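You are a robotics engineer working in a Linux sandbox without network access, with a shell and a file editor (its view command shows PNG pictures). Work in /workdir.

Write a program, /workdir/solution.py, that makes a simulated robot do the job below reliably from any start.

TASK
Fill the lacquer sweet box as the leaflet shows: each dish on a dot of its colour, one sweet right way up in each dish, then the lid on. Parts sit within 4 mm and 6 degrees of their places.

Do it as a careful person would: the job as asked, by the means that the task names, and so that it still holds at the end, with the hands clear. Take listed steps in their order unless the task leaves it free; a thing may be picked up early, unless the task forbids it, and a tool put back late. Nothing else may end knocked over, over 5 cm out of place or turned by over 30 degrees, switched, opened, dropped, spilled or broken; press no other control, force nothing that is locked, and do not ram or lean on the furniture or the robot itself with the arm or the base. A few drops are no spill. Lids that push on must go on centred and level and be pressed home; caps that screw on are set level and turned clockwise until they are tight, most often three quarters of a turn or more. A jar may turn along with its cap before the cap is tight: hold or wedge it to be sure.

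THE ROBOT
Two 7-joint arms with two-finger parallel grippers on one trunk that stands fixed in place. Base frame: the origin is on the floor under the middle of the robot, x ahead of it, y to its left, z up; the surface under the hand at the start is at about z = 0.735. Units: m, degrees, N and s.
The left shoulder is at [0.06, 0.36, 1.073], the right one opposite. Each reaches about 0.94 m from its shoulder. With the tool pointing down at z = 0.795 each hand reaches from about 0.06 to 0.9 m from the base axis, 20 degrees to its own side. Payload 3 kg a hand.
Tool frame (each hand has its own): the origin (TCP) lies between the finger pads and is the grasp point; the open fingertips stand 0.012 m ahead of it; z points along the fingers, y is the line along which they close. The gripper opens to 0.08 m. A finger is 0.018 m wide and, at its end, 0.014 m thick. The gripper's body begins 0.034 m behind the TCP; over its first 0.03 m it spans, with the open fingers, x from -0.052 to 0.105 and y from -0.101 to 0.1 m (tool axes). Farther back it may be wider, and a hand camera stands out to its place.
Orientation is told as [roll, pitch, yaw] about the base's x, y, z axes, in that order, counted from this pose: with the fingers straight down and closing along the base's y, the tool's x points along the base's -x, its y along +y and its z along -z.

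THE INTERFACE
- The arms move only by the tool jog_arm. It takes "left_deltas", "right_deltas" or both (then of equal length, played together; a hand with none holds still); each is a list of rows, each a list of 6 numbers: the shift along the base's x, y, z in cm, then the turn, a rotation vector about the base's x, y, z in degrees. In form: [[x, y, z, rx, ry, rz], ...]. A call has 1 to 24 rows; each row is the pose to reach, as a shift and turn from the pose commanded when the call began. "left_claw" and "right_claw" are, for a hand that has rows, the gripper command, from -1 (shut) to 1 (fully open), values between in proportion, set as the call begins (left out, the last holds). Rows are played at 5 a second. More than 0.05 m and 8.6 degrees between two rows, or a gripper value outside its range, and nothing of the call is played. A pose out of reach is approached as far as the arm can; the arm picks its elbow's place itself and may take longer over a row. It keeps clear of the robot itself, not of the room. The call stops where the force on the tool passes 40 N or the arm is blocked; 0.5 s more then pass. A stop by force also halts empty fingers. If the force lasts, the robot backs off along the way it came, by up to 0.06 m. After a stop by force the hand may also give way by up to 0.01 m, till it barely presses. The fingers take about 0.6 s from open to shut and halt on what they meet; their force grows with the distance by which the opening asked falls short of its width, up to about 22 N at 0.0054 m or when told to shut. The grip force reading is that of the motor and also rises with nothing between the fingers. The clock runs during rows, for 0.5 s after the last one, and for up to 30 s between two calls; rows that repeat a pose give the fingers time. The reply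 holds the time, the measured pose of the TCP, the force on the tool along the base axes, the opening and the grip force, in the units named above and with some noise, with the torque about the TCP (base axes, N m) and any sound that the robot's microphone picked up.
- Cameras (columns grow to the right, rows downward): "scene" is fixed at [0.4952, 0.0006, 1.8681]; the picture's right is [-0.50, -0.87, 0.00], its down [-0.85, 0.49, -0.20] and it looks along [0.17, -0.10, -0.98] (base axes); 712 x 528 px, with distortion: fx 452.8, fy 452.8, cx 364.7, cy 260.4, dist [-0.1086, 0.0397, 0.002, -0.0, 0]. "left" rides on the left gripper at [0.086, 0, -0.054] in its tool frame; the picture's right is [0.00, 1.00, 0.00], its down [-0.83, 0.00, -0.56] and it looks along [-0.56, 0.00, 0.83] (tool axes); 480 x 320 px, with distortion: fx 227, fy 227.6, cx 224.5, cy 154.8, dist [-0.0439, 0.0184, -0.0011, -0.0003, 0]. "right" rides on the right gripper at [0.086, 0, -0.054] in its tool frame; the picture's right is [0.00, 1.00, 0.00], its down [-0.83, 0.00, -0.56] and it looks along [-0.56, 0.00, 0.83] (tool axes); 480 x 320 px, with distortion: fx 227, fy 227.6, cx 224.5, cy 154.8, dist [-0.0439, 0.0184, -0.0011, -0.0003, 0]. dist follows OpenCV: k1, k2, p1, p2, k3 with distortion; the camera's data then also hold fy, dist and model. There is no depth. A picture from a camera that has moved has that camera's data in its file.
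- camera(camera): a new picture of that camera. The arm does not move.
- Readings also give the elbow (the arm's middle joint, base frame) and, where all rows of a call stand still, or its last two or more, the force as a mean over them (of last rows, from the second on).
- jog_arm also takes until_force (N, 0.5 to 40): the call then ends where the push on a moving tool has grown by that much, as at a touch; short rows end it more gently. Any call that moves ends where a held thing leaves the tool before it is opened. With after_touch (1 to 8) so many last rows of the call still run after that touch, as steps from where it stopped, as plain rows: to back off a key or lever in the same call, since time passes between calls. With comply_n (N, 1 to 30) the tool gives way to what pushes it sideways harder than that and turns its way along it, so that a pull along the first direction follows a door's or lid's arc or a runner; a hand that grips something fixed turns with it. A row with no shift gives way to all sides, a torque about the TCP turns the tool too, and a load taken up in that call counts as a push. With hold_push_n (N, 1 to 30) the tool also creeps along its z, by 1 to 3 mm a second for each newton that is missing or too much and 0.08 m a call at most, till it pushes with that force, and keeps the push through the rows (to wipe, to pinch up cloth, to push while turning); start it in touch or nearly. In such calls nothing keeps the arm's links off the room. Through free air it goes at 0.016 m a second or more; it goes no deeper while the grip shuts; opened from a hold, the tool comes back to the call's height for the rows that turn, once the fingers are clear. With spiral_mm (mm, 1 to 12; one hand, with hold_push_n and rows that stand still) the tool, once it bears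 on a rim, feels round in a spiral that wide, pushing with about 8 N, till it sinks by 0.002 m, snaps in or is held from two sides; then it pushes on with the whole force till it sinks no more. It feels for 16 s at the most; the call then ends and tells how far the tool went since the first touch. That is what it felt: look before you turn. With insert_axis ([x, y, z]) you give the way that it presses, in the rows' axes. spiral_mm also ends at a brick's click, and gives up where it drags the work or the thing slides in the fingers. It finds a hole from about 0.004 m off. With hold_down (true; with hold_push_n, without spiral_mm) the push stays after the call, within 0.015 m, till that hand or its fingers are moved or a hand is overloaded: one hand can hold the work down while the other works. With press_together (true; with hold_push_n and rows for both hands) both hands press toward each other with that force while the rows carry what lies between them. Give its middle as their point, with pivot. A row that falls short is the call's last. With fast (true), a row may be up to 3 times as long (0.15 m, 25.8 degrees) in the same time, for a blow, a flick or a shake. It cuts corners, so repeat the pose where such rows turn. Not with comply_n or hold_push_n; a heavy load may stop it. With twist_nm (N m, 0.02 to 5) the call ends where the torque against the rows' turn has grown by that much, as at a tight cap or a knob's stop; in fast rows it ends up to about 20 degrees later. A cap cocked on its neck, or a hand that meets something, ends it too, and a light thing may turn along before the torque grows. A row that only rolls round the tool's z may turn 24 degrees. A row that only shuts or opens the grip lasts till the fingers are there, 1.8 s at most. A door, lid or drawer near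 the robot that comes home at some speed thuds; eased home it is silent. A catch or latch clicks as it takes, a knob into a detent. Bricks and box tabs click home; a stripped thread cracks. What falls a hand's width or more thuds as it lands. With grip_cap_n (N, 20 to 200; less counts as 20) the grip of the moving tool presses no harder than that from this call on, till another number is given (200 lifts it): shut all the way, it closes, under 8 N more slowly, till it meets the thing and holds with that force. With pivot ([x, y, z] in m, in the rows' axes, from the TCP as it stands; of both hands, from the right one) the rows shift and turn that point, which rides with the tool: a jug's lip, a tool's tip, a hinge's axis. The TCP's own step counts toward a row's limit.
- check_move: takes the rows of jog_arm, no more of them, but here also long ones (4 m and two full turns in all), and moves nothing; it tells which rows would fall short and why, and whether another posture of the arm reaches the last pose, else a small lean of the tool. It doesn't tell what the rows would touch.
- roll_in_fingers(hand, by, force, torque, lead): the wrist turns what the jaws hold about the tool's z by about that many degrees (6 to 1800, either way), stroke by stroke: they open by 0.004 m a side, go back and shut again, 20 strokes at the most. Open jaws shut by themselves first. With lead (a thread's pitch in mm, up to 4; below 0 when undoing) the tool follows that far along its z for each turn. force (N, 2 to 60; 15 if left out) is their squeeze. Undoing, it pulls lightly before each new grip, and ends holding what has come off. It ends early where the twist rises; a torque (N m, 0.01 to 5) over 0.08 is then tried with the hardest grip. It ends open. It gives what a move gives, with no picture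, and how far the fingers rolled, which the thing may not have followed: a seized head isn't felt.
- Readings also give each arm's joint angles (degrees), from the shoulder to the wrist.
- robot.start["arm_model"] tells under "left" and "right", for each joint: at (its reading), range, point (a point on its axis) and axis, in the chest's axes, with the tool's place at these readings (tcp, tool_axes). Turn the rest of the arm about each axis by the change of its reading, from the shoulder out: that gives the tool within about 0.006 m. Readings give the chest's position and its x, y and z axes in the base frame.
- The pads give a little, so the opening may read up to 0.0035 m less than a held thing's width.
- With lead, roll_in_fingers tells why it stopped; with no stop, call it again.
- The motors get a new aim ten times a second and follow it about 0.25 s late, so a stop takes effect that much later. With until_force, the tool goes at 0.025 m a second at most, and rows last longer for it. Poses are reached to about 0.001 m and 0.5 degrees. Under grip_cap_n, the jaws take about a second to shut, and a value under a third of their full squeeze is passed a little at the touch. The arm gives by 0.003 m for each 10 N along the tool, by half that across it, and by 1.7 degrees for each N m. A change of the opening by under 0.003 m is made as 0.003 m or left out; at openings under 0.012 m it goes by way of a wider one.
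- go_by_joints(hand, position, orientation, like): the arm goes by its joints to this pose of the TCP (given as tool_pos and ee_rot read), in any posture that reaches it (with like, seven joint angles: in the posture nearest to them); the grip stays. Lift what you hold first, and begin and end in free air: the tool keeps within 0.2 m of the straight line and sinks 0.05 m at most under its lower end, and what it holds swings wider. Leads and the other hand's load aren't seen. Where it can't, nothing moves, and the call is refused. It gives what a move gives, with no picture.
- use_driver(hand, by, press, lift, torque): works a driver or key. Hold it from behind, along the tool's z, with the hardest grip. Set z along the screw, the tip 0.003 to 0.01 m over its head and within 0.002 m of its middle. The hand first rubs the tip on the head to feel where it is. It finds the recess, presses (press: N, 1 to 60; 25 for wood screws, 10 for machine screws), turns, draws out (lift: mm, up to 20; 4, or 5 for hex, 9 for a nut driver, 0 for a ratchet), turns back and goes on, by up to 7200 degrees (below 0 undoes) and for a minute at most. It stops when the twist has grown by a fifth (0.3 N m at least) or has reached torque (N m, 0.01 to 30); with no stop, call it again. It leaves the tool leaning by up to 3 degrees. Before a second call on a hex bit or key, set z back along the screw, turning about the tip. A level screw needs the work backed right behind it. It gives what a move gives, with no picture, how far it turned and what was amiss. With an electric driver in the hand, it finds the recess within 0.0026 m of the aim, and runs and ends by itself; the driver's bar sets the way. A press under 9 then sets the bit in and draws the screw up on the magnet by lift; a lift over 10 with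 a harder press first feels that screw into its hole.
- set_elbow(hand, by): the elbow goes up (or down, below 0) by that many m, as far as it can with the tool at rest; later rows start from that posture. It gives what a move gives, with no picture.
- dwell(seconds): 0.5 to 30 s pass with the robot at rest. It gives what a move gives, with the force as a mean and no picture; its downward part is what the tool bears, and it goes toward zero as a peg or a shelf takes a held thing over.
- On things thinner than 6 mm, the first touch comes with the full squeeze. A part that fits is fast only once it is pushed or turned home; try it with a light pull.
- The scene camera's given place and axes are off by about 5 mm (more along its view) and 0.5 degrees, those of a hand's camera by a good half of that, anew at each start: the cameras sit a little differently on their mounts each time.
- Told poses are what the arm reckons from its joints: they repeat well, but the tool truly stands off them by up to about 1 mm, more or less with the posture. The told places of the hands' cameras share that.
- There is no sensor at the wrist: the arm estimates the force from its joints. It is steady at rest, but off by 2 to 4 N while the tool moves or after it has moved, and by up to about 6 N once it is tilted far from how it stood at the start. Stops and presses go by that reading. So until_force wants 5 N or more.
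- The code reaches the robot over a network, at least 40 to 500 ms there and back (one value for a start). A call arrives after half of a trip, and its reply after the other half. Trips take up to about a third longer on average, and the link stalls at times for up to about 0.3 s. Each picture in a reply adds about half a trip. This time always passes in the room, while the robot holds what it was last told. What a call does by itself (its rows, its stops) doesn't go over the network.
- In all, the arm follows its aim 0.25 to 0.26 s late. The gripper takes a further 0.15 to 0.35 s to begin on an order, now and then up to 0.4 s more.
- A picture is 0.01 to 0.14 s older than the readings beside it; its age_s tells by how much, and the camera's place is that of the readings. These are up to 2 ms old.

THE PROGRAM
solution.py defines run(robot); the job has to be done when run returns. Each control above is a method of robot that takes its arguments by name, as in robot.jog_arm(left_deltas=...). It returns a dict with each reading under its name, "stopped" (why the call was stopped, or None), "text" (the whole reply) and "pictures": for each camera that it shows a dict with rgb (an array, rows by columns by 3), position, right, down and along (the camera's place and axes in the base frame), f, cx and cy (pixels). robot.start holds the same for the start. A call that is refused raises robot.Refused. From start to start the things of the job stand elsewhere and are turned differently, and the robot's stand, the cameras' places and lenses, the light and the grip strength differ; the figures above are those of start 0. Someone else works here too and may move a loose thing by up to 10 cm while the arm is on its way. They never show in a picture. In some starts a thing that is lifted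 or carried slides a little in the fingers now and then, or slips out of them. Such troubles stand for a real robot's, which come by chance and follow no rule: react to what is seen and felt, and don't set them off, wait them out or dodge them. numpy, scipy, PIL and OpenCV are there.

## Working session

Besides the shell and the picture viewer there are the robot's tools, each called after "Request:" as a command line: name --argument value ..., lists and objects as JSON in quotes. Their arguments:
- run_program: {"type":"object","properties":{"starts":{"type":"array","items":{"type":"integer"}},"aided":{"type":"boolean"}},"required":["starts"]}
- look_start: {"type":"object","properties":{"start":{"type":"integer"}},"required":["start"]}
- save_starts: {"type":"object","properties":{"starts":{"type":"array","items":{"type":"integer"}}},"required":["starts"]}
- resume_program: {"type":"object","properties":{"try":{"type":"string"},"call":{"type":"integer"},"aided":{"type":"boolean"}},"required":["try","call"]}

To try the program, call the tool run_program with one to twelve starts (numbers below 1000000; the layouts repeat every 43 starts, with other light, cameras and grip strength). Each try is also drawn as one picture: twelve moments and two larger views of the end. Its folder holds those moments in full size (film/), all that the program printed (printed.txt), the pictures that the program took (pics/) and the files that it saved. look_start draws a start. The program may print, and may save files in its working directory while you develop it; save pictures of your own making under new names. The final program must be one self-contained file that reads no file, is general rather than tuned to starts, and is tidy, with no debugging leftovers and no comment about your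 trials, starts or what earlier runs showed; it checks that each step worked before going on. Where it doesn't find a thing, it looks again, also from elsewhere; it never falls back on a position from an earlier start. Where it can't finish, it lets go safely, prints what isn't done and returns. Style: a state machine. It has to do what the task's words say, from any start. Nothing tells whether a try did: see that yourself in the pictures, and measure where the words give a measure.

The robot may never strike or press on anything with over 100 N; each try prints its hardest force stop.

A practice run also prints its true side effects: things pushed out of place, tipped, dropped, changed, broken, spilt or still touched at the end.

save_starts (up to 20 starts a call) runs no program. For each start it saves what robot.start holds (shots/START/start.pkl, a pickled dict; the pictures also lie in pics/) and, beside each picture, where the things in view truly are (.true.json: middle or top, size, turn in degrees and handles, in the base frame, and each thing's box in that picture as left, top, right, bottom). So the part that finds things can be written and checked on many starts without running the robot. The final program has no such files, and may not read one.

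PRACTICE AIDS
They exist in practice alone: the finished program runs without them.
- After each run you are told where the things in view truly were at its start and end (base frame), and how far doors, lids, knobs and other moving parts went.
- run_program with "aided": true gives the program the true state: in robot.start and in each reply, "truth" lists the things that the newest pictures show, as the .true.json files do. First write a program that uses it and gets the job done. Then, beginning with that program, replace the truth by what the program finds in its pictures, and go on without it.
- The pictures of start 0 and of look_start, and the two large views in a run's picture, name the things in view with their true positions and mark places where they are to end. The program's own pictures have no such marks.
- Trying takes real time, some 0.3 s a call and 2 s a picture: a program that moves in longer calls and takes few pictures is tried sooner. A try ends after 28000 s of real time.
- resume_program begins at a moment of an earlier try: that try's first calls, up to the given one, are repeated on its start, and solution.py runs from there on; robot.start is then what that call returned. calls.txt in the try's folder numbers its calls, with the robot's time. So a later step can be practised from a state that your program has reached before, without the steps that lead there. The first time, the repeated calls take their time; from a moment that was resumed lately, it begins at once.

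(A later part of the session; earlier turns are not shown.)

```bash
cd /workdir && ls && wc -l src/*.py && cat build.sh && cat dev/stress.py && cat src/p1.py
```

```text
build.sh
dev
pics
runs
shots
solution.py
src
start0
  153 src/p1.py
  492 src/p2.py
  502 src/p3.py
  511 src/p4.py
 1658 total
#!/bin/bash
cd /workdir
if [ "$1" = final ]; then cat src/p[1-9].py > solution.py; else cat src/p[1-9].py dev/shim.py > solution.py; fi
python -c "import ast;ast.parse(open('/workdir/solution.py').read())" && wc -l solution.py


_rng=np.random.default_rng(); _grasp=Job.grasp; _S['turn']=set()
def grasp(self):
    c=self.carry; t=c.thing; r=_grasp(self)
    if t.kind not in SWEETS or r!=self.drop_sweet or len(self.done) in _S['turn']: return r
    _S['turn'].add(len(self.done)); self.setbacks=0
    arm=c.arm; goal=c.place.at(TRAVEL_Z); d=apart(goal.point,arm.pose.point)
    pose=arm.pose.toward(goal,max(0,1-_rng.uniform(0.005,0.075)/d))
    arm.move(pose); arm.grip(0.06); arm.grip(c.grip.closed); arm.look()
    q=[q for q in _S['truth'] if _KIND.get(q['name'])==t.kind and all(apart(q['centre'],s.middle)>0.006 for s in self.sweets())]
    print('DROP',t.kind,[(np.round(self.box.to_own(x['centre'])[:2],3).tolist(),x['centre'][2],x['tilt']) for x in q if apart(x['centre'],pose.point)<0.12],'call',_S['n'])
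    return r
Job.grasp=grasp
"""Fill the lacquer sweet box: seven dishes, one sweet in each, then the lid.

Units are metres and degrees, in the base frame. The pose of a thing is that of
the middle of its top face; a fan dish's x axis points to its wide side.
"""
from copy import copy
from dataclasses import dataclass, field, replace
from itertools import product

import cv2
import numpy as np
from scipy.spatial.transform import Rotation

# ---------------------------------------------------------------- the things

TABLE_Z = 0.735
BOARD_Z = 0.747
BOX_FLOOR_Z = 0.753
DISH_FLOOR = 0.003
DOT_RADIUS, DOT_RING, DOT_DEPTH = 0.0122, 0.0679, 0.0393
FAN_RING = 0.0647                   # from the box's middle to a seated fan dish's
SEAT_DEPTH = 0.012                  # from the box's rim down to a seated dish's
BOARD_HALF = np.array([0.17, 0.45])

DISHES = ("yellow", "pink", "green")
SWEETS = ("mooncake", "pastry", "persimmon")
FILLING = {"pink": "mooncake", "green": "pastry", "yellow": "persimmon"}

HEIGHT = {"board": 0.012, "box": 0.046, "lid": 0.016, "yellow": 0.028, "pink": 0.028,
          "green": 0.028, "mooncake": 0.024, "pastry": 0.025, "persimmon": 0.021}
RADIUS = {"mooncake": 0.0214, "pastry": 0.0219, "persimmon": 0.022}
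# Radii of a sweet's upper and lower edge.
ROUNDING = {"mooncake": (0.005, 0.0037), "pastry": (0.0135, 0.0087), "persimmon": (0.01, 0.0087)}
TAPER = {"box": 0.0, "lid": -0.0023, "yellow": 0.0018, "pink": 0.0018, "green": 0.0018}
SYMMETRY = {"board": 180, "box": 120, "lid": 60, "yellow": 60, "pink": 360, "green": 360}
UP = np.array([0.0, 0.0, 1.0])


def heading(angle):
    """Level unit vectors at these angles from the x axis."""
    a = np.radians(angle)
    return np.stack([np.cos(a), np.sin(a), np.zeros_like(a)], -1)


def about(axis, angle):
    return Rotation.from_euler(axis, angle, degrees=True).as_matrix()


def turned(vector):
    return Rotation.from_rotvec(vector).as_matrix()


def wrap(angle, period=360.0, middle=0.0):
    return (angle - middle + period / 2) % period - period / 2 + middle


def unit(v):
    return v / (np.linalg.norm(v, axis=-1, keepdims=True) + 1e-12)


def apart(a, b):
    """Level distance between two points."""
    return float(np.hypot(a[0] - b[0], a[1] - b[1]))


def at_height(point, z):
    return np.array([point[0], point[1], z])


class Polygon:
    """A convex outline, given by the direction and the distance of each side."""

    def __init__(self, angles, distances, wall=0.0):
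        self.angles = np.array(angles, float)
        self.normals = heading(self.angles)
        self.distances = np.array(distances, float)
        self.wall = wall

    def corners(self, inset=0.0, z=0.0):
        """Corner k is where side k begins."""
        n, d = self.normals[:, :2], self.distances - inset
        return np.array([[*np.linalg.solve([n[k - 1], n[k]], [d[k - 1], d[k]]), z]
                         for k in range(len(d))])

    def outside(self, points):
        """How far the points lie beyond the outline; negative within it."""
        return (points @ self.normals.T - self.distances).max(-1)


SIX = np.arange(6) * 60.0
FAN = Polygon([0, 120, 180, 240], [0.03215, 0.03155, 0.03215, 0.03155], 0.00265)
SHAPE = {"pink": FAN, "green": FAN,
         "yellow": Polygon(SIX, [0.0304] * 6, 0.0026),
         "box": Polygon(SIX, [0.10255] * 6, 0.0047),
         "lid": Polygon(SIX, [0.1072] * 6),
         "board": Polygon([0, 90, 180, 270], np.tile(BOARD_HALF, 2))}


@dataclass(eq=False)
class Thing:
    kind: str
    top: np.ndarray
    axes: np.ndarray = field(default_factory=lambda: np.eye(3))
    match: float = 0.0      # share of the outline in view that a picture confirmed
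    shown: float = 0.0      # share of the outline that was in view
    evidence: float = 0.0   # number of outline points confirmed
    fallen: bool = False    # a sweet that has come to lie amiss

    @property
    def yaw(self):
        return float(np.degrees(np.arctan2(self.axes[1, 0], self.axes[0, 0])))

    @property
    def tilt(self):
        return float(np.degrees(np.arccos(np.clip(self.axes[2, 2], -1.0, 1.0))))

    @property
    def middle(self):
        return self.top - self.axes[:, 2] * HEIGHT[self.kind] / 2

    @property
    def foot(self):
        return self.top - self.axes[:, 2] * HEIGHT[self.kind]

    def to_base(self, points):
        return self.top + np.asarray(points) @ self.axes.T

    def to_own(self, points):
        return (np.asarray(points) - self.top) @ self.axes

    def outside(self, points):
        """Level distance of the points from the thing; negative over it."""
        points = np.asarray(points)
        if self.kind in SWEETS:
            return np.linalg.norm((points - self.middle)[..., :2], axis=-1) - RADIUS[self.kind]
        return SHAPE[self.kind].outside((points - self.top) @ about("z", self.yaw))

    def hull(self):
        """Points whose convex hull holds the thing."""
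        ring = (RADIUS[self.kind] * heading(np.arange(0, 360, 30)) if self.kind in SWEETS
                else SHAPE[self.kind].corners())
        return self.to_base(np.vstack([ring, ring - UP * HEIGHT[self.kind]]))


def standing(kind, point, yaw=0.0, support=BOARD_Z):
    return Thing(kind, at_height(point, support + HEIGHT[kind]), about("z", yaw))


# Colour and place of the dot in each slot of the box, whose x axis points to a green one.
DOTS = [("yellow", np.zeros(3))] + [(("green", "pink")[k % 2], DOT_RING * heading(SIX[k])) for k in range(6)]
# The seated dishes, in the box's frame.
SEATS = [Thing(colour, at_height(place * FAN_RING / DOT_RING, -SEAT_DEPTH), about("z", SIX[slot - 1]))
         for slot, (colour, place) in enumerate(DOTS)]
```

```bash
cd /workdir && cat src/p2.py
```

```text
# ---------------------------------------------------------------- pictures

# A picture is split into three planes: tint (green against magenta, blind to
# wood, white and black), warmth (red against blue, blind to shade) and light.
TINT, WARMTH, LIGHT = np.eye(3)
ANY_CONTRAST = np.zeros(3)
COLOUR = {"yellow": TINT, "green": TINT, "pink": -TINT, "box": -TINT, "lid": -TINT}


class View:
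    """A hand camera's picture with the pose of the tool that carried it."""

    def __init__(self, picture, tcp, tool, opening, mount):
        rgb = np.asarray(picture["rgb"], np.float32)
        red, green, blue = rgb[..., 0], rgb[..., 1], rgb[..., 2]
        total = red + green + blue
        self.planes = np.dstack([green - 0.55 * red - 0.45 * blue,
                                 200 * (red - blue) / (total + 30), total / 10])
        self.focus = np.array([picture["f"], picture.get("fy", picture["f"])])
        self.centre = np.array([picture["cx"], picture["cy"]])
        self.distortion = picture.get("dist", [0.0] * 5)[:4]
        self.tcp, self.tool = tcp, tool
        self.set_mount(*mount)
        self.clear = np.ones(total.shape, np.float32)
        for side in (-1, 1):
            pad = product((-0.012, 0.012), (-0.003, 0.018), (-0.012, 0.016))
            shank = [*product((-0.012, 0.012), (-0.003, 0.018), (-0.006,)),
                     *product((-0.016, 0.016), (0.012, 0.055), (-0.045,))]
            for block in (list(pad), shank):
                self.hide(tcp + ((np.array(block) + [0, opening / 2, 0]) * [1, side, 1]) @ tool.T)

    def set_mount(self, place, axes):
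        self.eye, self.axes = self.tcp + self.tool @ place, self.tool @ axes

    def project(self, points):
        q = (points - self.eye) @ self.axes
        xy = np.clip(q[..., :2] / np.maximum(q[..., 2:], 1e-3), -2.5, 2.5)
        x, y = xy[..., 0], xy[..., 1]
        k1, k2, p1, p2 = self.distortion
        r = x * x + y * y
        gain = 1 + k1 * r + k2 * r * r
        bent = np.stack([x * gain + 2 * p1 * x * y + p2 * (r + 2 * x * x),
                         y * gain + 2 * p2 * x * y + p1 * (r + 2 * y * y)], -1)
        return bent * self.focus + self.centre

    def hide(self, points):
        """Leave out the part of the picture that lies behind these points' hull."""
        cv2.fillConvexPoly(self.clear, cv2.convexHull(self.project(points).astype(np.int32)), 0)

    def without(self, things):
        """This picture, less what these things cover."""
        view = copy(self)
        view.clear = self.clear.copy()
        for thing in things:
            view.hide(thing.hull())
        return view

    def read(self, pixels):
        """The planes at a grid of pixels, and whether each pixel is in plain view."""
        u, v = np.moveaxis(pixels.astype(np.float32), -1, 0)
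        return (cv2.remap(self.planes, u, v, cv2.INTER_LINEAR),
                cv2.remap(self.clear, u, v, cv2.INTER_LINEAR) > 0.99)

    def find_edges(self, points, along, outward, colour, reach):
        """Look across each outline point for the step in colour that belongs to it."""
        pixels = self.project(points)
        tangent = unit(self.project(points + 2e-4 * along) - pixels)
        normal = tangent[:, ::-1] * [1, -1]
        normal *= np.sign(((self.project(points + 2e-4 * outward) - pixels) * normal).sum(1))[:, None]
        offsets = np.arange(-reach - 2, reach + 2.1, 0.5)
        lines = pixels[:, None] + offsets[:, None] * normal[:, None]
        profile, clear = self.read(lines)
        for side in (-1, 1):
            profile += self.read(lines + side * tangent[:, None])[0]
        steps = (profile[:, :-2] - profile[:, 2:]) / 3
        strength = np.where(colour.any(1)[:, None], (steps * colour[:, None]).sum(2),
                            np.linalg.norm(steps, axis=2))
        strength = cv2.GaussianBlur(strength, (7, 1), 1.0)
        offsets = offsets[1:-1]
        nearness = 1 - 0.3 * (offsets / (reach + 1)) ** 2
        best = np.argmax((strength * nearness)[:, 2:-2], 1) + 2
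        before, peak, after = (strength[np.arange(len(best)), best + k] for k in (-1, 0, 1))
        shift = offsets[best] + 0.25 * (before - after) / np.minimum(before - 2 * peak + after, -1e-6)
        clear = clear.all(1)
        found = clear & (peak > 2.0) & (peak >= before) & (peak >= after)
        return pixels + shift[:, None] * normal, normal, found, clear


# An outline is an array of rows: point, direction along the edge, direction out
# of the coloured side, and the colour of that side.

def line(start, end, outward, colour, spacing):
    count = max(4, int(np.linalg.norm(end - start) / spacing))
    points = start + np.linspace(0.08, 0.92, count)[:, None] * (end - start)
    return np.hstack([points, np.tile([*unit(end - start), *outward, *colour], (count, 1))])


def circle(middle, radius, colour, count=20):
    angles = np.arange(count) * 360 / count
    return np.hstack([middle + radius * heading(angles), heading(angles + 90), heading(angles),
                      np.tile(colour, (count, 1))])


def walls_outline(kind, eye):
    shape, colour, height = SHAPE[kind], COLOUR[kind], HEIGHT[kind]
    spacing = 0.002 if kind in DISHES else 0.004
    rim, inner = shape.corners(), shape.corners(shape.wall)
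    foot = shape.corners(TAPER[kind], -height)
    slope = (shape.normals @ eye - shape.distances) / max(eye[2], 0.01)
    hidden = slope < TAPER[kind] / height + 0.02
    rows = []
    for k, normal in enumerate(shape.normals):
        j = (k + 1) % len(rim)
        if shape.wall:
            rows.append(line(inner[k], inner[j], -normal, colour, spacing))
        if hidden[k]:
            rows.append(line(rim[k], rim[j], normal, colour, spacing))
        elif slope[k] > 0.3 and kind != "box":
            rows.append(line(foot[k], foot[j], normal, colour, spacing))
            for corner, other, neighbour in ((k, j, k - 1), (j, k, j)):
                if hidden[neighbour]:
                    rows.append(line(foot[corner], rim[corner], unit(rim[corner] - rim[other]),
                                     colour, spacing))
    return rows


def across(sight, count):
    """A ring of unit vectors square to a line of sight."""
    toward = unit(sight)
    first = unit(np.cross(toward, [1.0, 0.01, 0.0]))
    return heading(np.arange(count) * 360 / count) @ [first, np.cross(toward, first), toward]


def sweet_outline(kind, eye):
    radius, half = RADIUS[kind], HEIGHT[kind] / 2
    sight = eye + half * UP
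    toward, round_about = unit(sight), across(sight, 48)
    outward = unit(round_about + toward * radius / np.linalg.norm(sight))
    rounding = np.where(outward[:, 2:] > 0, *ROUNDING[kind])
    points = ((radius - rounding) * unit(outward * [1, 1, 0]) + rounding * outward
              + ((half - rounding) * np.sign(outward[:, 2:]) - half) * UP)
    colour = ANY_CONTRAST if kind == "pastry" else WARMTH - 0.5 * TINT
    rows = [np.hstack([points, np.cross(toward, round_about), outward, np.tile(colour, (48, 1))])]
    if kind == "pastry" and toward[2] > 0.3:
        rows.append(circle(0.0006 * UP, 0.0046, -TINT, 32))
    return rows


def contents_outline(eye, filled):
    """The box's dots, or in the filled slots the dishes' rims, as far as an eye sees them."""
    rows = []
    for slot, (seat, (colour, place)) in enumerate(zip(SEATS, DOTS)):
        if slot in filled:
            shape = SHAPE[colour]
            corners = seat.to_base(shape.corners(shape.wall))
            rows += [line(corners[k], corners[(k + 1) % len(corners)], -seat.axes @ normal, COLOUR[colour], 0.004)
                     for k, normal in enumerate(shape.normals)]
        else:
            rows.append(circle(place - DOT_DEPTH * UP, DOT_RADIUS, COLOUR[colour]))
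    rows = np.vstack(rows)
    points = rows[:, :3]
    rays = (eye - points) / (eye - points)[:, 2:]
    seen = SHAPE["box"].outside(points - rays * points[:, 2:]) < -SHAPE["box"].wall
    for slot in filled:
        seen &= (points[:, 2] > -DOT_DEPTH) | (SEATS[slot].outside(points + rays * (DOT_DEPTH - SEAT_DEPTH)) > 0)
    return rows[seen]


def outline(kind, eye, filled=()):
    """The edges that a thing shows to an eye, in the thing's own frame."""
    if kind in SWEETS:
        return np.vstack(sweet_outline(kind, eye))
    if kind == "board":
        corners = SHAPE[kind].corners()
        return np.vstack([line(corners[k], corners[(k + 1) % 4], normal, WARMTH, 0.01)
                          for k, normal in enumerate(SHAPE[kind].normals)])
    rows = walls_outline(kind, eye)
    if kind == "lid":
        rows += [circle(np.zeros(3), 0.0968, TINT, 72), circle(np.zeros(3), 0.0948, -TINT, 72)]
        rows += [circle(0.062 * heading(angle), 0.0043, TINT, 10) for angle in SIX]
    if kind == "box":
        rows.append(contents_outline(eye, filled))
    return np.vstack(rows)


# How far a fit may move a pose: x, y, z, and the turns about them in radians.
LEVEL = np.array([0.05, 0.05, 0.0, 0.0, 0.0, 0.5])
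LOOSE = np.array([0.05, 0.05, 0.01, 0.15, 0.15, 0.5])
UPRIGHT = np.array([0.05, 0.05, 0.005, 0.0, 0.0, 0.5])
ROUND = np.array([0.05, 0.05, 0.0003, 0.0, 0.0, 0.0])
SEATED = np.array([0.001, 0.001, 0.0, 0.0, 0.0, 0.02])
GRIPPED = np.array([0.003, 0.003, 0.0003, 0.0, 0.0, 0.05])
HANGING = np.array([0.002, 0.002, 0.004, 0.0, 0.0, 0.0])
TUMBLED = np.array([0.01, 0.01, 0.01, 0.3, 0.3, 0.3])
FIXED = np.zeros(6)
MOUNT = np.array([0.005, 0.005, 0.005, 0.01, 0.01, 0.01])
BLUR = 0.3      # pixels by which blur may widen all coloured areas


def fit(thing, views, slack=LEVEL, reaches=(6, 4, 2, 2), filled=(), mount=None, depth=1.0):
    """Fit a thing's outline, down to a depth under its top, to pictures.

    With a mount, fit the camera's mount too and return both.
    """
    slack = np.r_[slack, np.zeros(6) if mount is None else MOUNT, BLUR]
    free = np.flatnonzero(slack)

    def posed(x):
        new_mount = mount and (mount[0] + x[6:9], turned(x[9:12]) @ mount[1])
        for view in views if mount else ():
            view.set_mount(*new_mount)
        return Thing(thing.kind, thing.top + x[:3], turned(x[3:6]) @ thing.axes), new_mount

    def misses(x):
        guess = posed(x)[0]
        return np.concatenate([((view.project(guess.to_base(points)) - edge) * normal).sum(1)
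                               for view, points, edge, normal in pairs]) + x[12]

    x = np.zeros(13)
    for reach in reaches:
        guess, pairs, in_view, total = posed(x)[0], [], 0, 0
        for view in views:
            rows = outline(thing.kind, guess.to_own(view.eye), filled)
            rows = rows[rows[:, 2] > -depth]
            edge, normal, found, clear = view.find_edges(
                guess.to_base(rows[:, :3]), rows[:, 3:6] @ guess.axes.T,
                rows[:, 6:9] @ guess.axes.T, rows[:, 9:], reach)
            pairs.append((view, rows[found, :3], edge[found], normal[found]))
            in_view, total = in_view + clear.sum(), total + len(rows)
        for _ in range(4):
            miss = misses(x)
            slopes = np.stack([(misses(x + 1e-6 * np.eye(13)[k]) - miss) / 1e-6 for k in free], 1)
            weighted = slopes.T / (1 + (miss / max(0.5, reach / 3)) ** 2)
            prior = slack[free] ** -2.0
            x[free] -= np.linalg.solve(weighted @ slopes + np.diag(prior), weighted @ miss + prior * x[free])
    miss = misses(x)
    result, new_mount = posed(x)
    result.match = float((np.abs(miss) < (1.6 if thing.kind in SWEETS else 1.0)).sum() / max(in_view, 1))
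    result.shown = in_view / total
    result.evidence = result.match * in_view
    return (result, new_mount) if mount else result


# ---------------------------------------------------------------- finding things

class Plan:
    """Pictures laid onto a level plane, as a map of square cells."""

    def __init__(self, views, middle, half, z, cell):
        self.cell = cell
        x, y = (middle[k] + np.arange(-half[k], half[k], cell) for k in (0, 1))
        self.points = np.stack([*np.meshgrid(x, y, indexing="ij"), np.full((len(x), len(y)), z)], -1)
        self.planes = np.zeros(self.points.shape, np.float32)
        self.clear = np.zeros(self.points.shape[:2], bool)
        for view in views:
            planes, clear = view.read(view.project(self.points))
            self.planes[clear] = planes[clear]
            self.clear |= clear
        self.tint, self.warmth, self.light = np.moveaxis(self.planes, -1, 0)

    def stencil(self, half):
        """Offsets of the cells of a square stencil from its middle."""
        steps = np.arange(-int(half / self.cell), int(half / self.cell) + 1) * self.cell
        return np.stack([*np.meshgrid(steps, steps, indexing="ij"), np.zeros((len(steps),) * 2)], -1)

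    def contrast(self, values, plus, minus):
        """Mean of the values under one mask less their mean under another, at each cell."""
        kernel = (plus / plus.sum() - minus / minus.sum()).astype(np.float32)
        return cv2.filter2D((values * self.clear).astype(np.float32), -1, kernel,
                            borderType=cv2.BORDER_CONSTANT)

    def peaks(self, score, least, spacing, most):
        score = score.copy()
        for _ in range(most):
            cell = np.unravel_index(np.argmax(score), score.shape)
            if score[cell] < least:
                return
            yield cell
            score[np.linalg.norm(self.points - self.points[cell], axis=-1) < spacing] = -np.inf

    def match_shape(self, kind, values, plus, minus, yaws, least, most):
        """Poses where the values are high in one band round the outline and low in another."""
        shape = SHAPE[kind]
        size = np.linalg.norm(shape.corners(), axis=1).max()
        offsets = self.stencil(size + max(minus[1], 0) + self.cell)
        scores = []
        for yaw in yaws:
            beyond = shape.outside(offsets @ about("z", yaw))
            scores.append(self.contrast(values, *((beyond >= low) & (beyond <= high)
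                                                  for low, high in (plus, minus))))
        scores = np.array(scores)
        return [Thing(kind, self.points[cell], about("z", yaws[scores[:, cell[0], cell[1]].argmax()]))
                for cell in self.peaks(scores.max(0), least, 0.7 * size, most)]


def confirmed(things, least):
    """The things that their pictures bear out, best first, one to a place."""
    kept = []
    for thing in sorted(things, key=lambda t: -t.evidence):
        if (thing.match > least and thing.shown > 0.45
                and all(other.outside(thing.middle) > 0.008 for other in kept)):
            kept.append(thing)
    return kept


def search_plan(view, z, cell):
    """A plan of the part of a level plane that a picture shows best."""
    ahead = view.axes[:, 2] * (z - view.eye[2]) / min(view.axes[2, 2], -0.3)
    half = np.clip(1.1 * np.linalg.norm(ahead), 0.18, 0.45)
    return Plan([view], view.eye + ahead, (half, half), z, cell)


def find_box(view, slack, filled, former=None):
    """The box by its red rim; its former pose, or else its dots, tell which way round it is."""
    plan = search_plan(view, BOARD_Z + HEIGHT["box"], 0.003)
    guesses = plan.match_shape("box", np.clip(-plan.tint / 30, 0, 1), (-0.005, 0.0), (-0.02, -0.01),
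                               np.arange(-30, 30, 4.0), 0.2, 2)
    fits = []
    for guess in guesses:
        rim = fit(guess, [view], reaches=(8, 5, 3), depth=0.003)
        yaws = (wrap(rim.yaw, 60, former.yaw),) if former else (rim.yaw, rim.yaw + 60)
        fits += [fit(standing("box", rim.top, yaw), [view], slack, filled=filled) for yaw in yaws]
    return [standing("box", box.top, box.yaw) for box in confirmed(fits, 0.4)[:1]]


def find_lid(view, support=BOARD_Z):
    plan = search_plan(view, support + HEIGHT["lid"], 0.004)
    guesses = plan.match_shape("lid", np.clip(-plan.tint / 25, 0, 1), (-0.04, 0.0), (0.008, 0.02),
                               np.arange(-30, 30, 5.0), 0.35, 2)
    return confirmed([fit(guess, [view], reaches=(12, 8, 4, 2, 2)) for guess in guesses], 0.38)[:1]


def find_board(views, near):
    plan = Plan(views, near, (0.45, 0.75), BOARD_Z, 0.01)
    guess = plan.match_shape("board", np.clip(plan.warmth / 20, 0, 1), (-0.03, 0.0), (0.005, 0.03),
                             np.arange(-30, 31, 2.0), -np.inf, 1)[0]
    return fit(guess, views, reaches=(14, 8, 4, 3))


def find_dishes(view, kinds=DISHES, slack=LEVEL, support=BOARD_Z):
    plan = search_plan(view, support + HEIGHT["pink"], 0.002)
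    guesses = []
    for kind in kinds:
        values = np.clip(plan.planes @ COLOUR[kind] / 16, -0.3, 1)
        guesses += plan.match_shape(kind, values, (-0.003, 0.0), (-0.011, -0.006),
                                    np.arange(0, SYMMETRY[kind], 6.0), 0.15, 6)
    fits = [fit(guess, [view], slack) for guess in guesses]
    return confirmed([dish for dish in fits if dish.shown > 0.65], 0.55)


def sweet_kind(sweet, view):
    """Tell by its colours which sweet, if any, lies in this one's place."""
    disc = np.sqrt(np.linspace(0.01, 1, 16))[:, None, None] * across(view.eye - sweet.middle, 32)
    planes, clear = view.read(view.project(sweet.middle + 0.016 * disc))
    if clear.mean() < 0.8:
        return None
    tint, warmth, light = planes[clear].T
    hue = tint / (light + 3)
    if 6 < np.median(warmth) < 36 and -0.1 < np.median(hue) < 0.35 and np.percentile(hue, 2) < -0.3:
        return "pastry"
    if np.median(warmth) > 42 and -0.8 < np.median(hue) < -0.1:
        # a persimmon's calyx is a dull spot on its top
        steps = np.linspace(-0.007, 0.007, 15)
        top = view.read(view.project(sweet.to_base(np.dstack(np.meshgrid(steps, steps, 0.0)))))[0]
        dullest = cv2.blur(top[..., 1] * (top[..., 2] + 3), (5, 5))[2:-2, 2:-2].min()
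        return "persimmon" if dullest < 0.6 * np.median(warmth * (light + 3)) else "mooncake"
    return None


def top_in_dish(goal, view):
    """The middle of a sweet's top near its goal: a pastry's dot, a persimmon's calyx, a mooncake's face."""
    plan = Plan([view], goal.top, (0.045, 0.045), goal.top[2], 0.0005)
    orange = plan.warmth * (plan.light + 3)
    values, inner, edge, outer = {"pastry": (-plan.tint, 0.0, 0.0046, 0.008),
                                  "persimmon": (-orange, 0.0, 0.009, 0.014),
                                  "mooncake": (orange, 0.018, 0.0208, 0.024)}[goal.kind]
    radius = np.linalg.norm(plan.stencil(outer), axis=-1)
    score = plan.contrast(values, (radius >= inner) & (radius < edge), (radius >= edge) & (radius < outer))
    score[np.linalg.norm(plan.points - goal.top, axis=-1) > 0.018] = -np.inf
    return plan.points[np.unravel_index(score.argmax(), score.shape)]


def resting_poses(kind, point, board):
    """How a sweet may lie near a point: on the board, aslant on its edge, or on the table."""
    shape = SHAPE["board"]
    beyond = shape.normals @ board.to_own(point) - shape.distances
    overhang, outward = beyond.max(), board.axes @ shape.normals[beyond.argmax()]
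    poses = []
    if overhang < 0.012:
        poses.append(standing(kind, point))
    if -0.004 < overhang < 0.03:
        axes = turned(np.cross(UP, outward) * np.arctan2(0.007, np.clip(overhang, 0.009, 0.019)))
        middle = at_height(point, TABLE_Z + 0.007 + HEIGHT[kind] / 2)
        poses.append(Thing(kind, middle + axes[:, 2] * HEIGHT[kind] / 2, axes))
    if overhang > 0.012:
        poses.append(standing(kind, point, support=TABLE_Z))
    return poses


def mark_of(sweet):
    """The point that a sweet is found by: a pastry's red dot, or else its middle."""
    return sweet.top if sweet.kind == "pastry" else sweet.middle


def fit_sweet(kind, point, views, board, slack=ROUND):
    """The sweet whose mark shows at this point in the last picture."""
    fits, eye = [], views[-1].eye
    for pose in resting_poses(kind, point, board):
        mark = mark_of(pose)
        pose.top += eye + (point - eye) * (mark[2] - eye[2]) / (point[2] - eye[2]) - mark
        fits.append(fit(pose, views, slack, (10, 6, 3, 2)))

    def merit(sweet):
        overhang = board.outside(sweet.middle)
        low, high = ((0.003, 0.022) if sweet.tilt > 5 else
                     (-1.0, 0.003) if sweet.top[2] - HEIGHT[kind] > TABLE_Z + 0.006 else (0.017, 1.0))
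        return sweet.match - 50 * max(low - overhang, overhang - high, 0.0)

    return max(fits, key=merit)


def sweet_marks(view):
    """Orange lumps, which may be persimmons or mooncakes, and the red dots of pastries."""
    plan = search_plan(view, BOARD_Z + 0.012, 0.002)
    radius = np.linalg.norm(plan.stencil(0.038), axis=-1)
    hue = plan.tint / (plan.light + 3)
    orange = np.clip((plan.warmth - 12 * hue - 42) / 12, 0, 1) * (hue > -0.9) * (hue < 0.1)
    score = plan.contrast(orange, radius < 0.02, (radius > 0.03) & (radius < 0.038))
    marks = [("persimmon", plan.points[cell]) for cell in plan.peaks(score, 0.25, 0.035, 12)]
    plan = search_plan(view, BOARD_Z + HEIGHT["pastry"], 0.0015)
    radius = np.linalg.norm(plan.stencil(0.015), axis=-1)
    ring = (radius > 0.009) & (radius < 0.015)
    red = np.clip(-plan.tint / (plan.light + 3), 0, 1)
    score = plan.contrast(red, radius < 0.004, ring)
    score -= 4 * cv2.filter2D(red, -1, ring.astype(np.float32) / ring.sum())
    marks += [("pastry", plan.points[cell]) for cell in plan.peaks(score, 0.3, 0.035, 8)]
    return [(kind, point) for kind, point in marks if apart(point, view.eye) < 1.25 * (view.eye[2] - point[2])]


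def find_sweets(view, board, slack=ROUND):
    found = []
    for guess, point in sweet_marks(view):
        sweet = fit_sweet(guess, point, [view], board, slack)
        kind = sweet_kind(sweet, view)
        if kind == "mooncake" and guess == "persimmon":
            found.append(fit_sweet(kind, sweet.middle, [view], board, slack))
        elif kind == guess:
            found.append(sweet)
    return confirmed(found, 0.45)


def crossings(kind, views, known):
    """Points where several pictures agree on a mark that no known sweet explains, best first."""
    rays = [(view.eye, unit(point - view.eye)) for view in views for guess, point in sweet_marks(view)
            if (guess == "pastry") == (kind == "pastry")]
    rays = [(eye, way) for eye, way in rays
            if all(np.linalg.norm(np.cross(mark_of(sweet) - eye, way)) > 0.012 for sweet in known)]
    if not rays:
        return []
    eyes, ways = map(np.array, zip(*rays))
    heights = np.arange(TABLE_Z + 0.012, 0.82, 0.002)[:, None, None]
    points = (eyes + ways * (heights - eyes[:, 2:]) / ways[:, 2:]).reshape(-1, 3)
    misses = np.linalg.norm(np.cross(points[:, None] - eyes, ways), axis=-1)
    votes = np.exp(-(misses / 0.008) ** 2).sum(1)
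    kept = []
    for point in points[np.argsort(-votes)][:(votes > 1.5).sum()]:
        if all(apart(point, other) > 0.04 for other in kept):
            kept.append(point)
    return kept


def pattern(sweet, views):
    """Positive where a sweet's top shows a pattern, negative where it is bare, zero where it doesn't show."""
    axis = sweet.axes[:, 2]
    view = max(views, key=lambda view: unit(view.eye - sweet.top) @ axis)
    upslope = unit(UP - axis[2] * axis + [1e-6, 0, 0])
    grid = np.dstack(np.meshgrid(np.arange(-4, 12), np.arange(-11, 12))) / 1000
    light = np.log(view.read(view.project(sweet.top + grid @ [upslope, np.cross(axis, upslope)]))[0][..., 2] + 3)
    detail = np.abs(cv2.GaussianBlur(light, (0, 0), 0.8) - cv2.GaussianBlur(light, (0, 0), 2.5)).mean()
    return (detail - 0.022) * (unit(view.eye - sweet.top) @ axis > 0.25)


def fit_fallen(kind, mark, views):
    """The sweet with its mark at this point, whichever way it lies."""
    tilts = [np.eye(3)] + [about("z", yaw) @ about("y", tilt) for tilt in (45, 85) for yaw in range(0, 360, 30)]
    depth = 0.0 if kind == "pastry" else HEIGHT[kind] / 2
    fits = [fit(Thing(kind, mark + depth * axes[:, 2], axes), views, TUMBLED, (10, 6, 4, 3, 2)) for axes in tilts]
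    sweet = max(fits, key=lambda sweet: sweet.evidence)
    flipped = replace(sweet, top=sweet.foot, axes=sweet.axes @ about("x", 180))
    return sweet if kind == "pastry" or pattern(sweet, views) > pattern(flipped, views) else flipped
```

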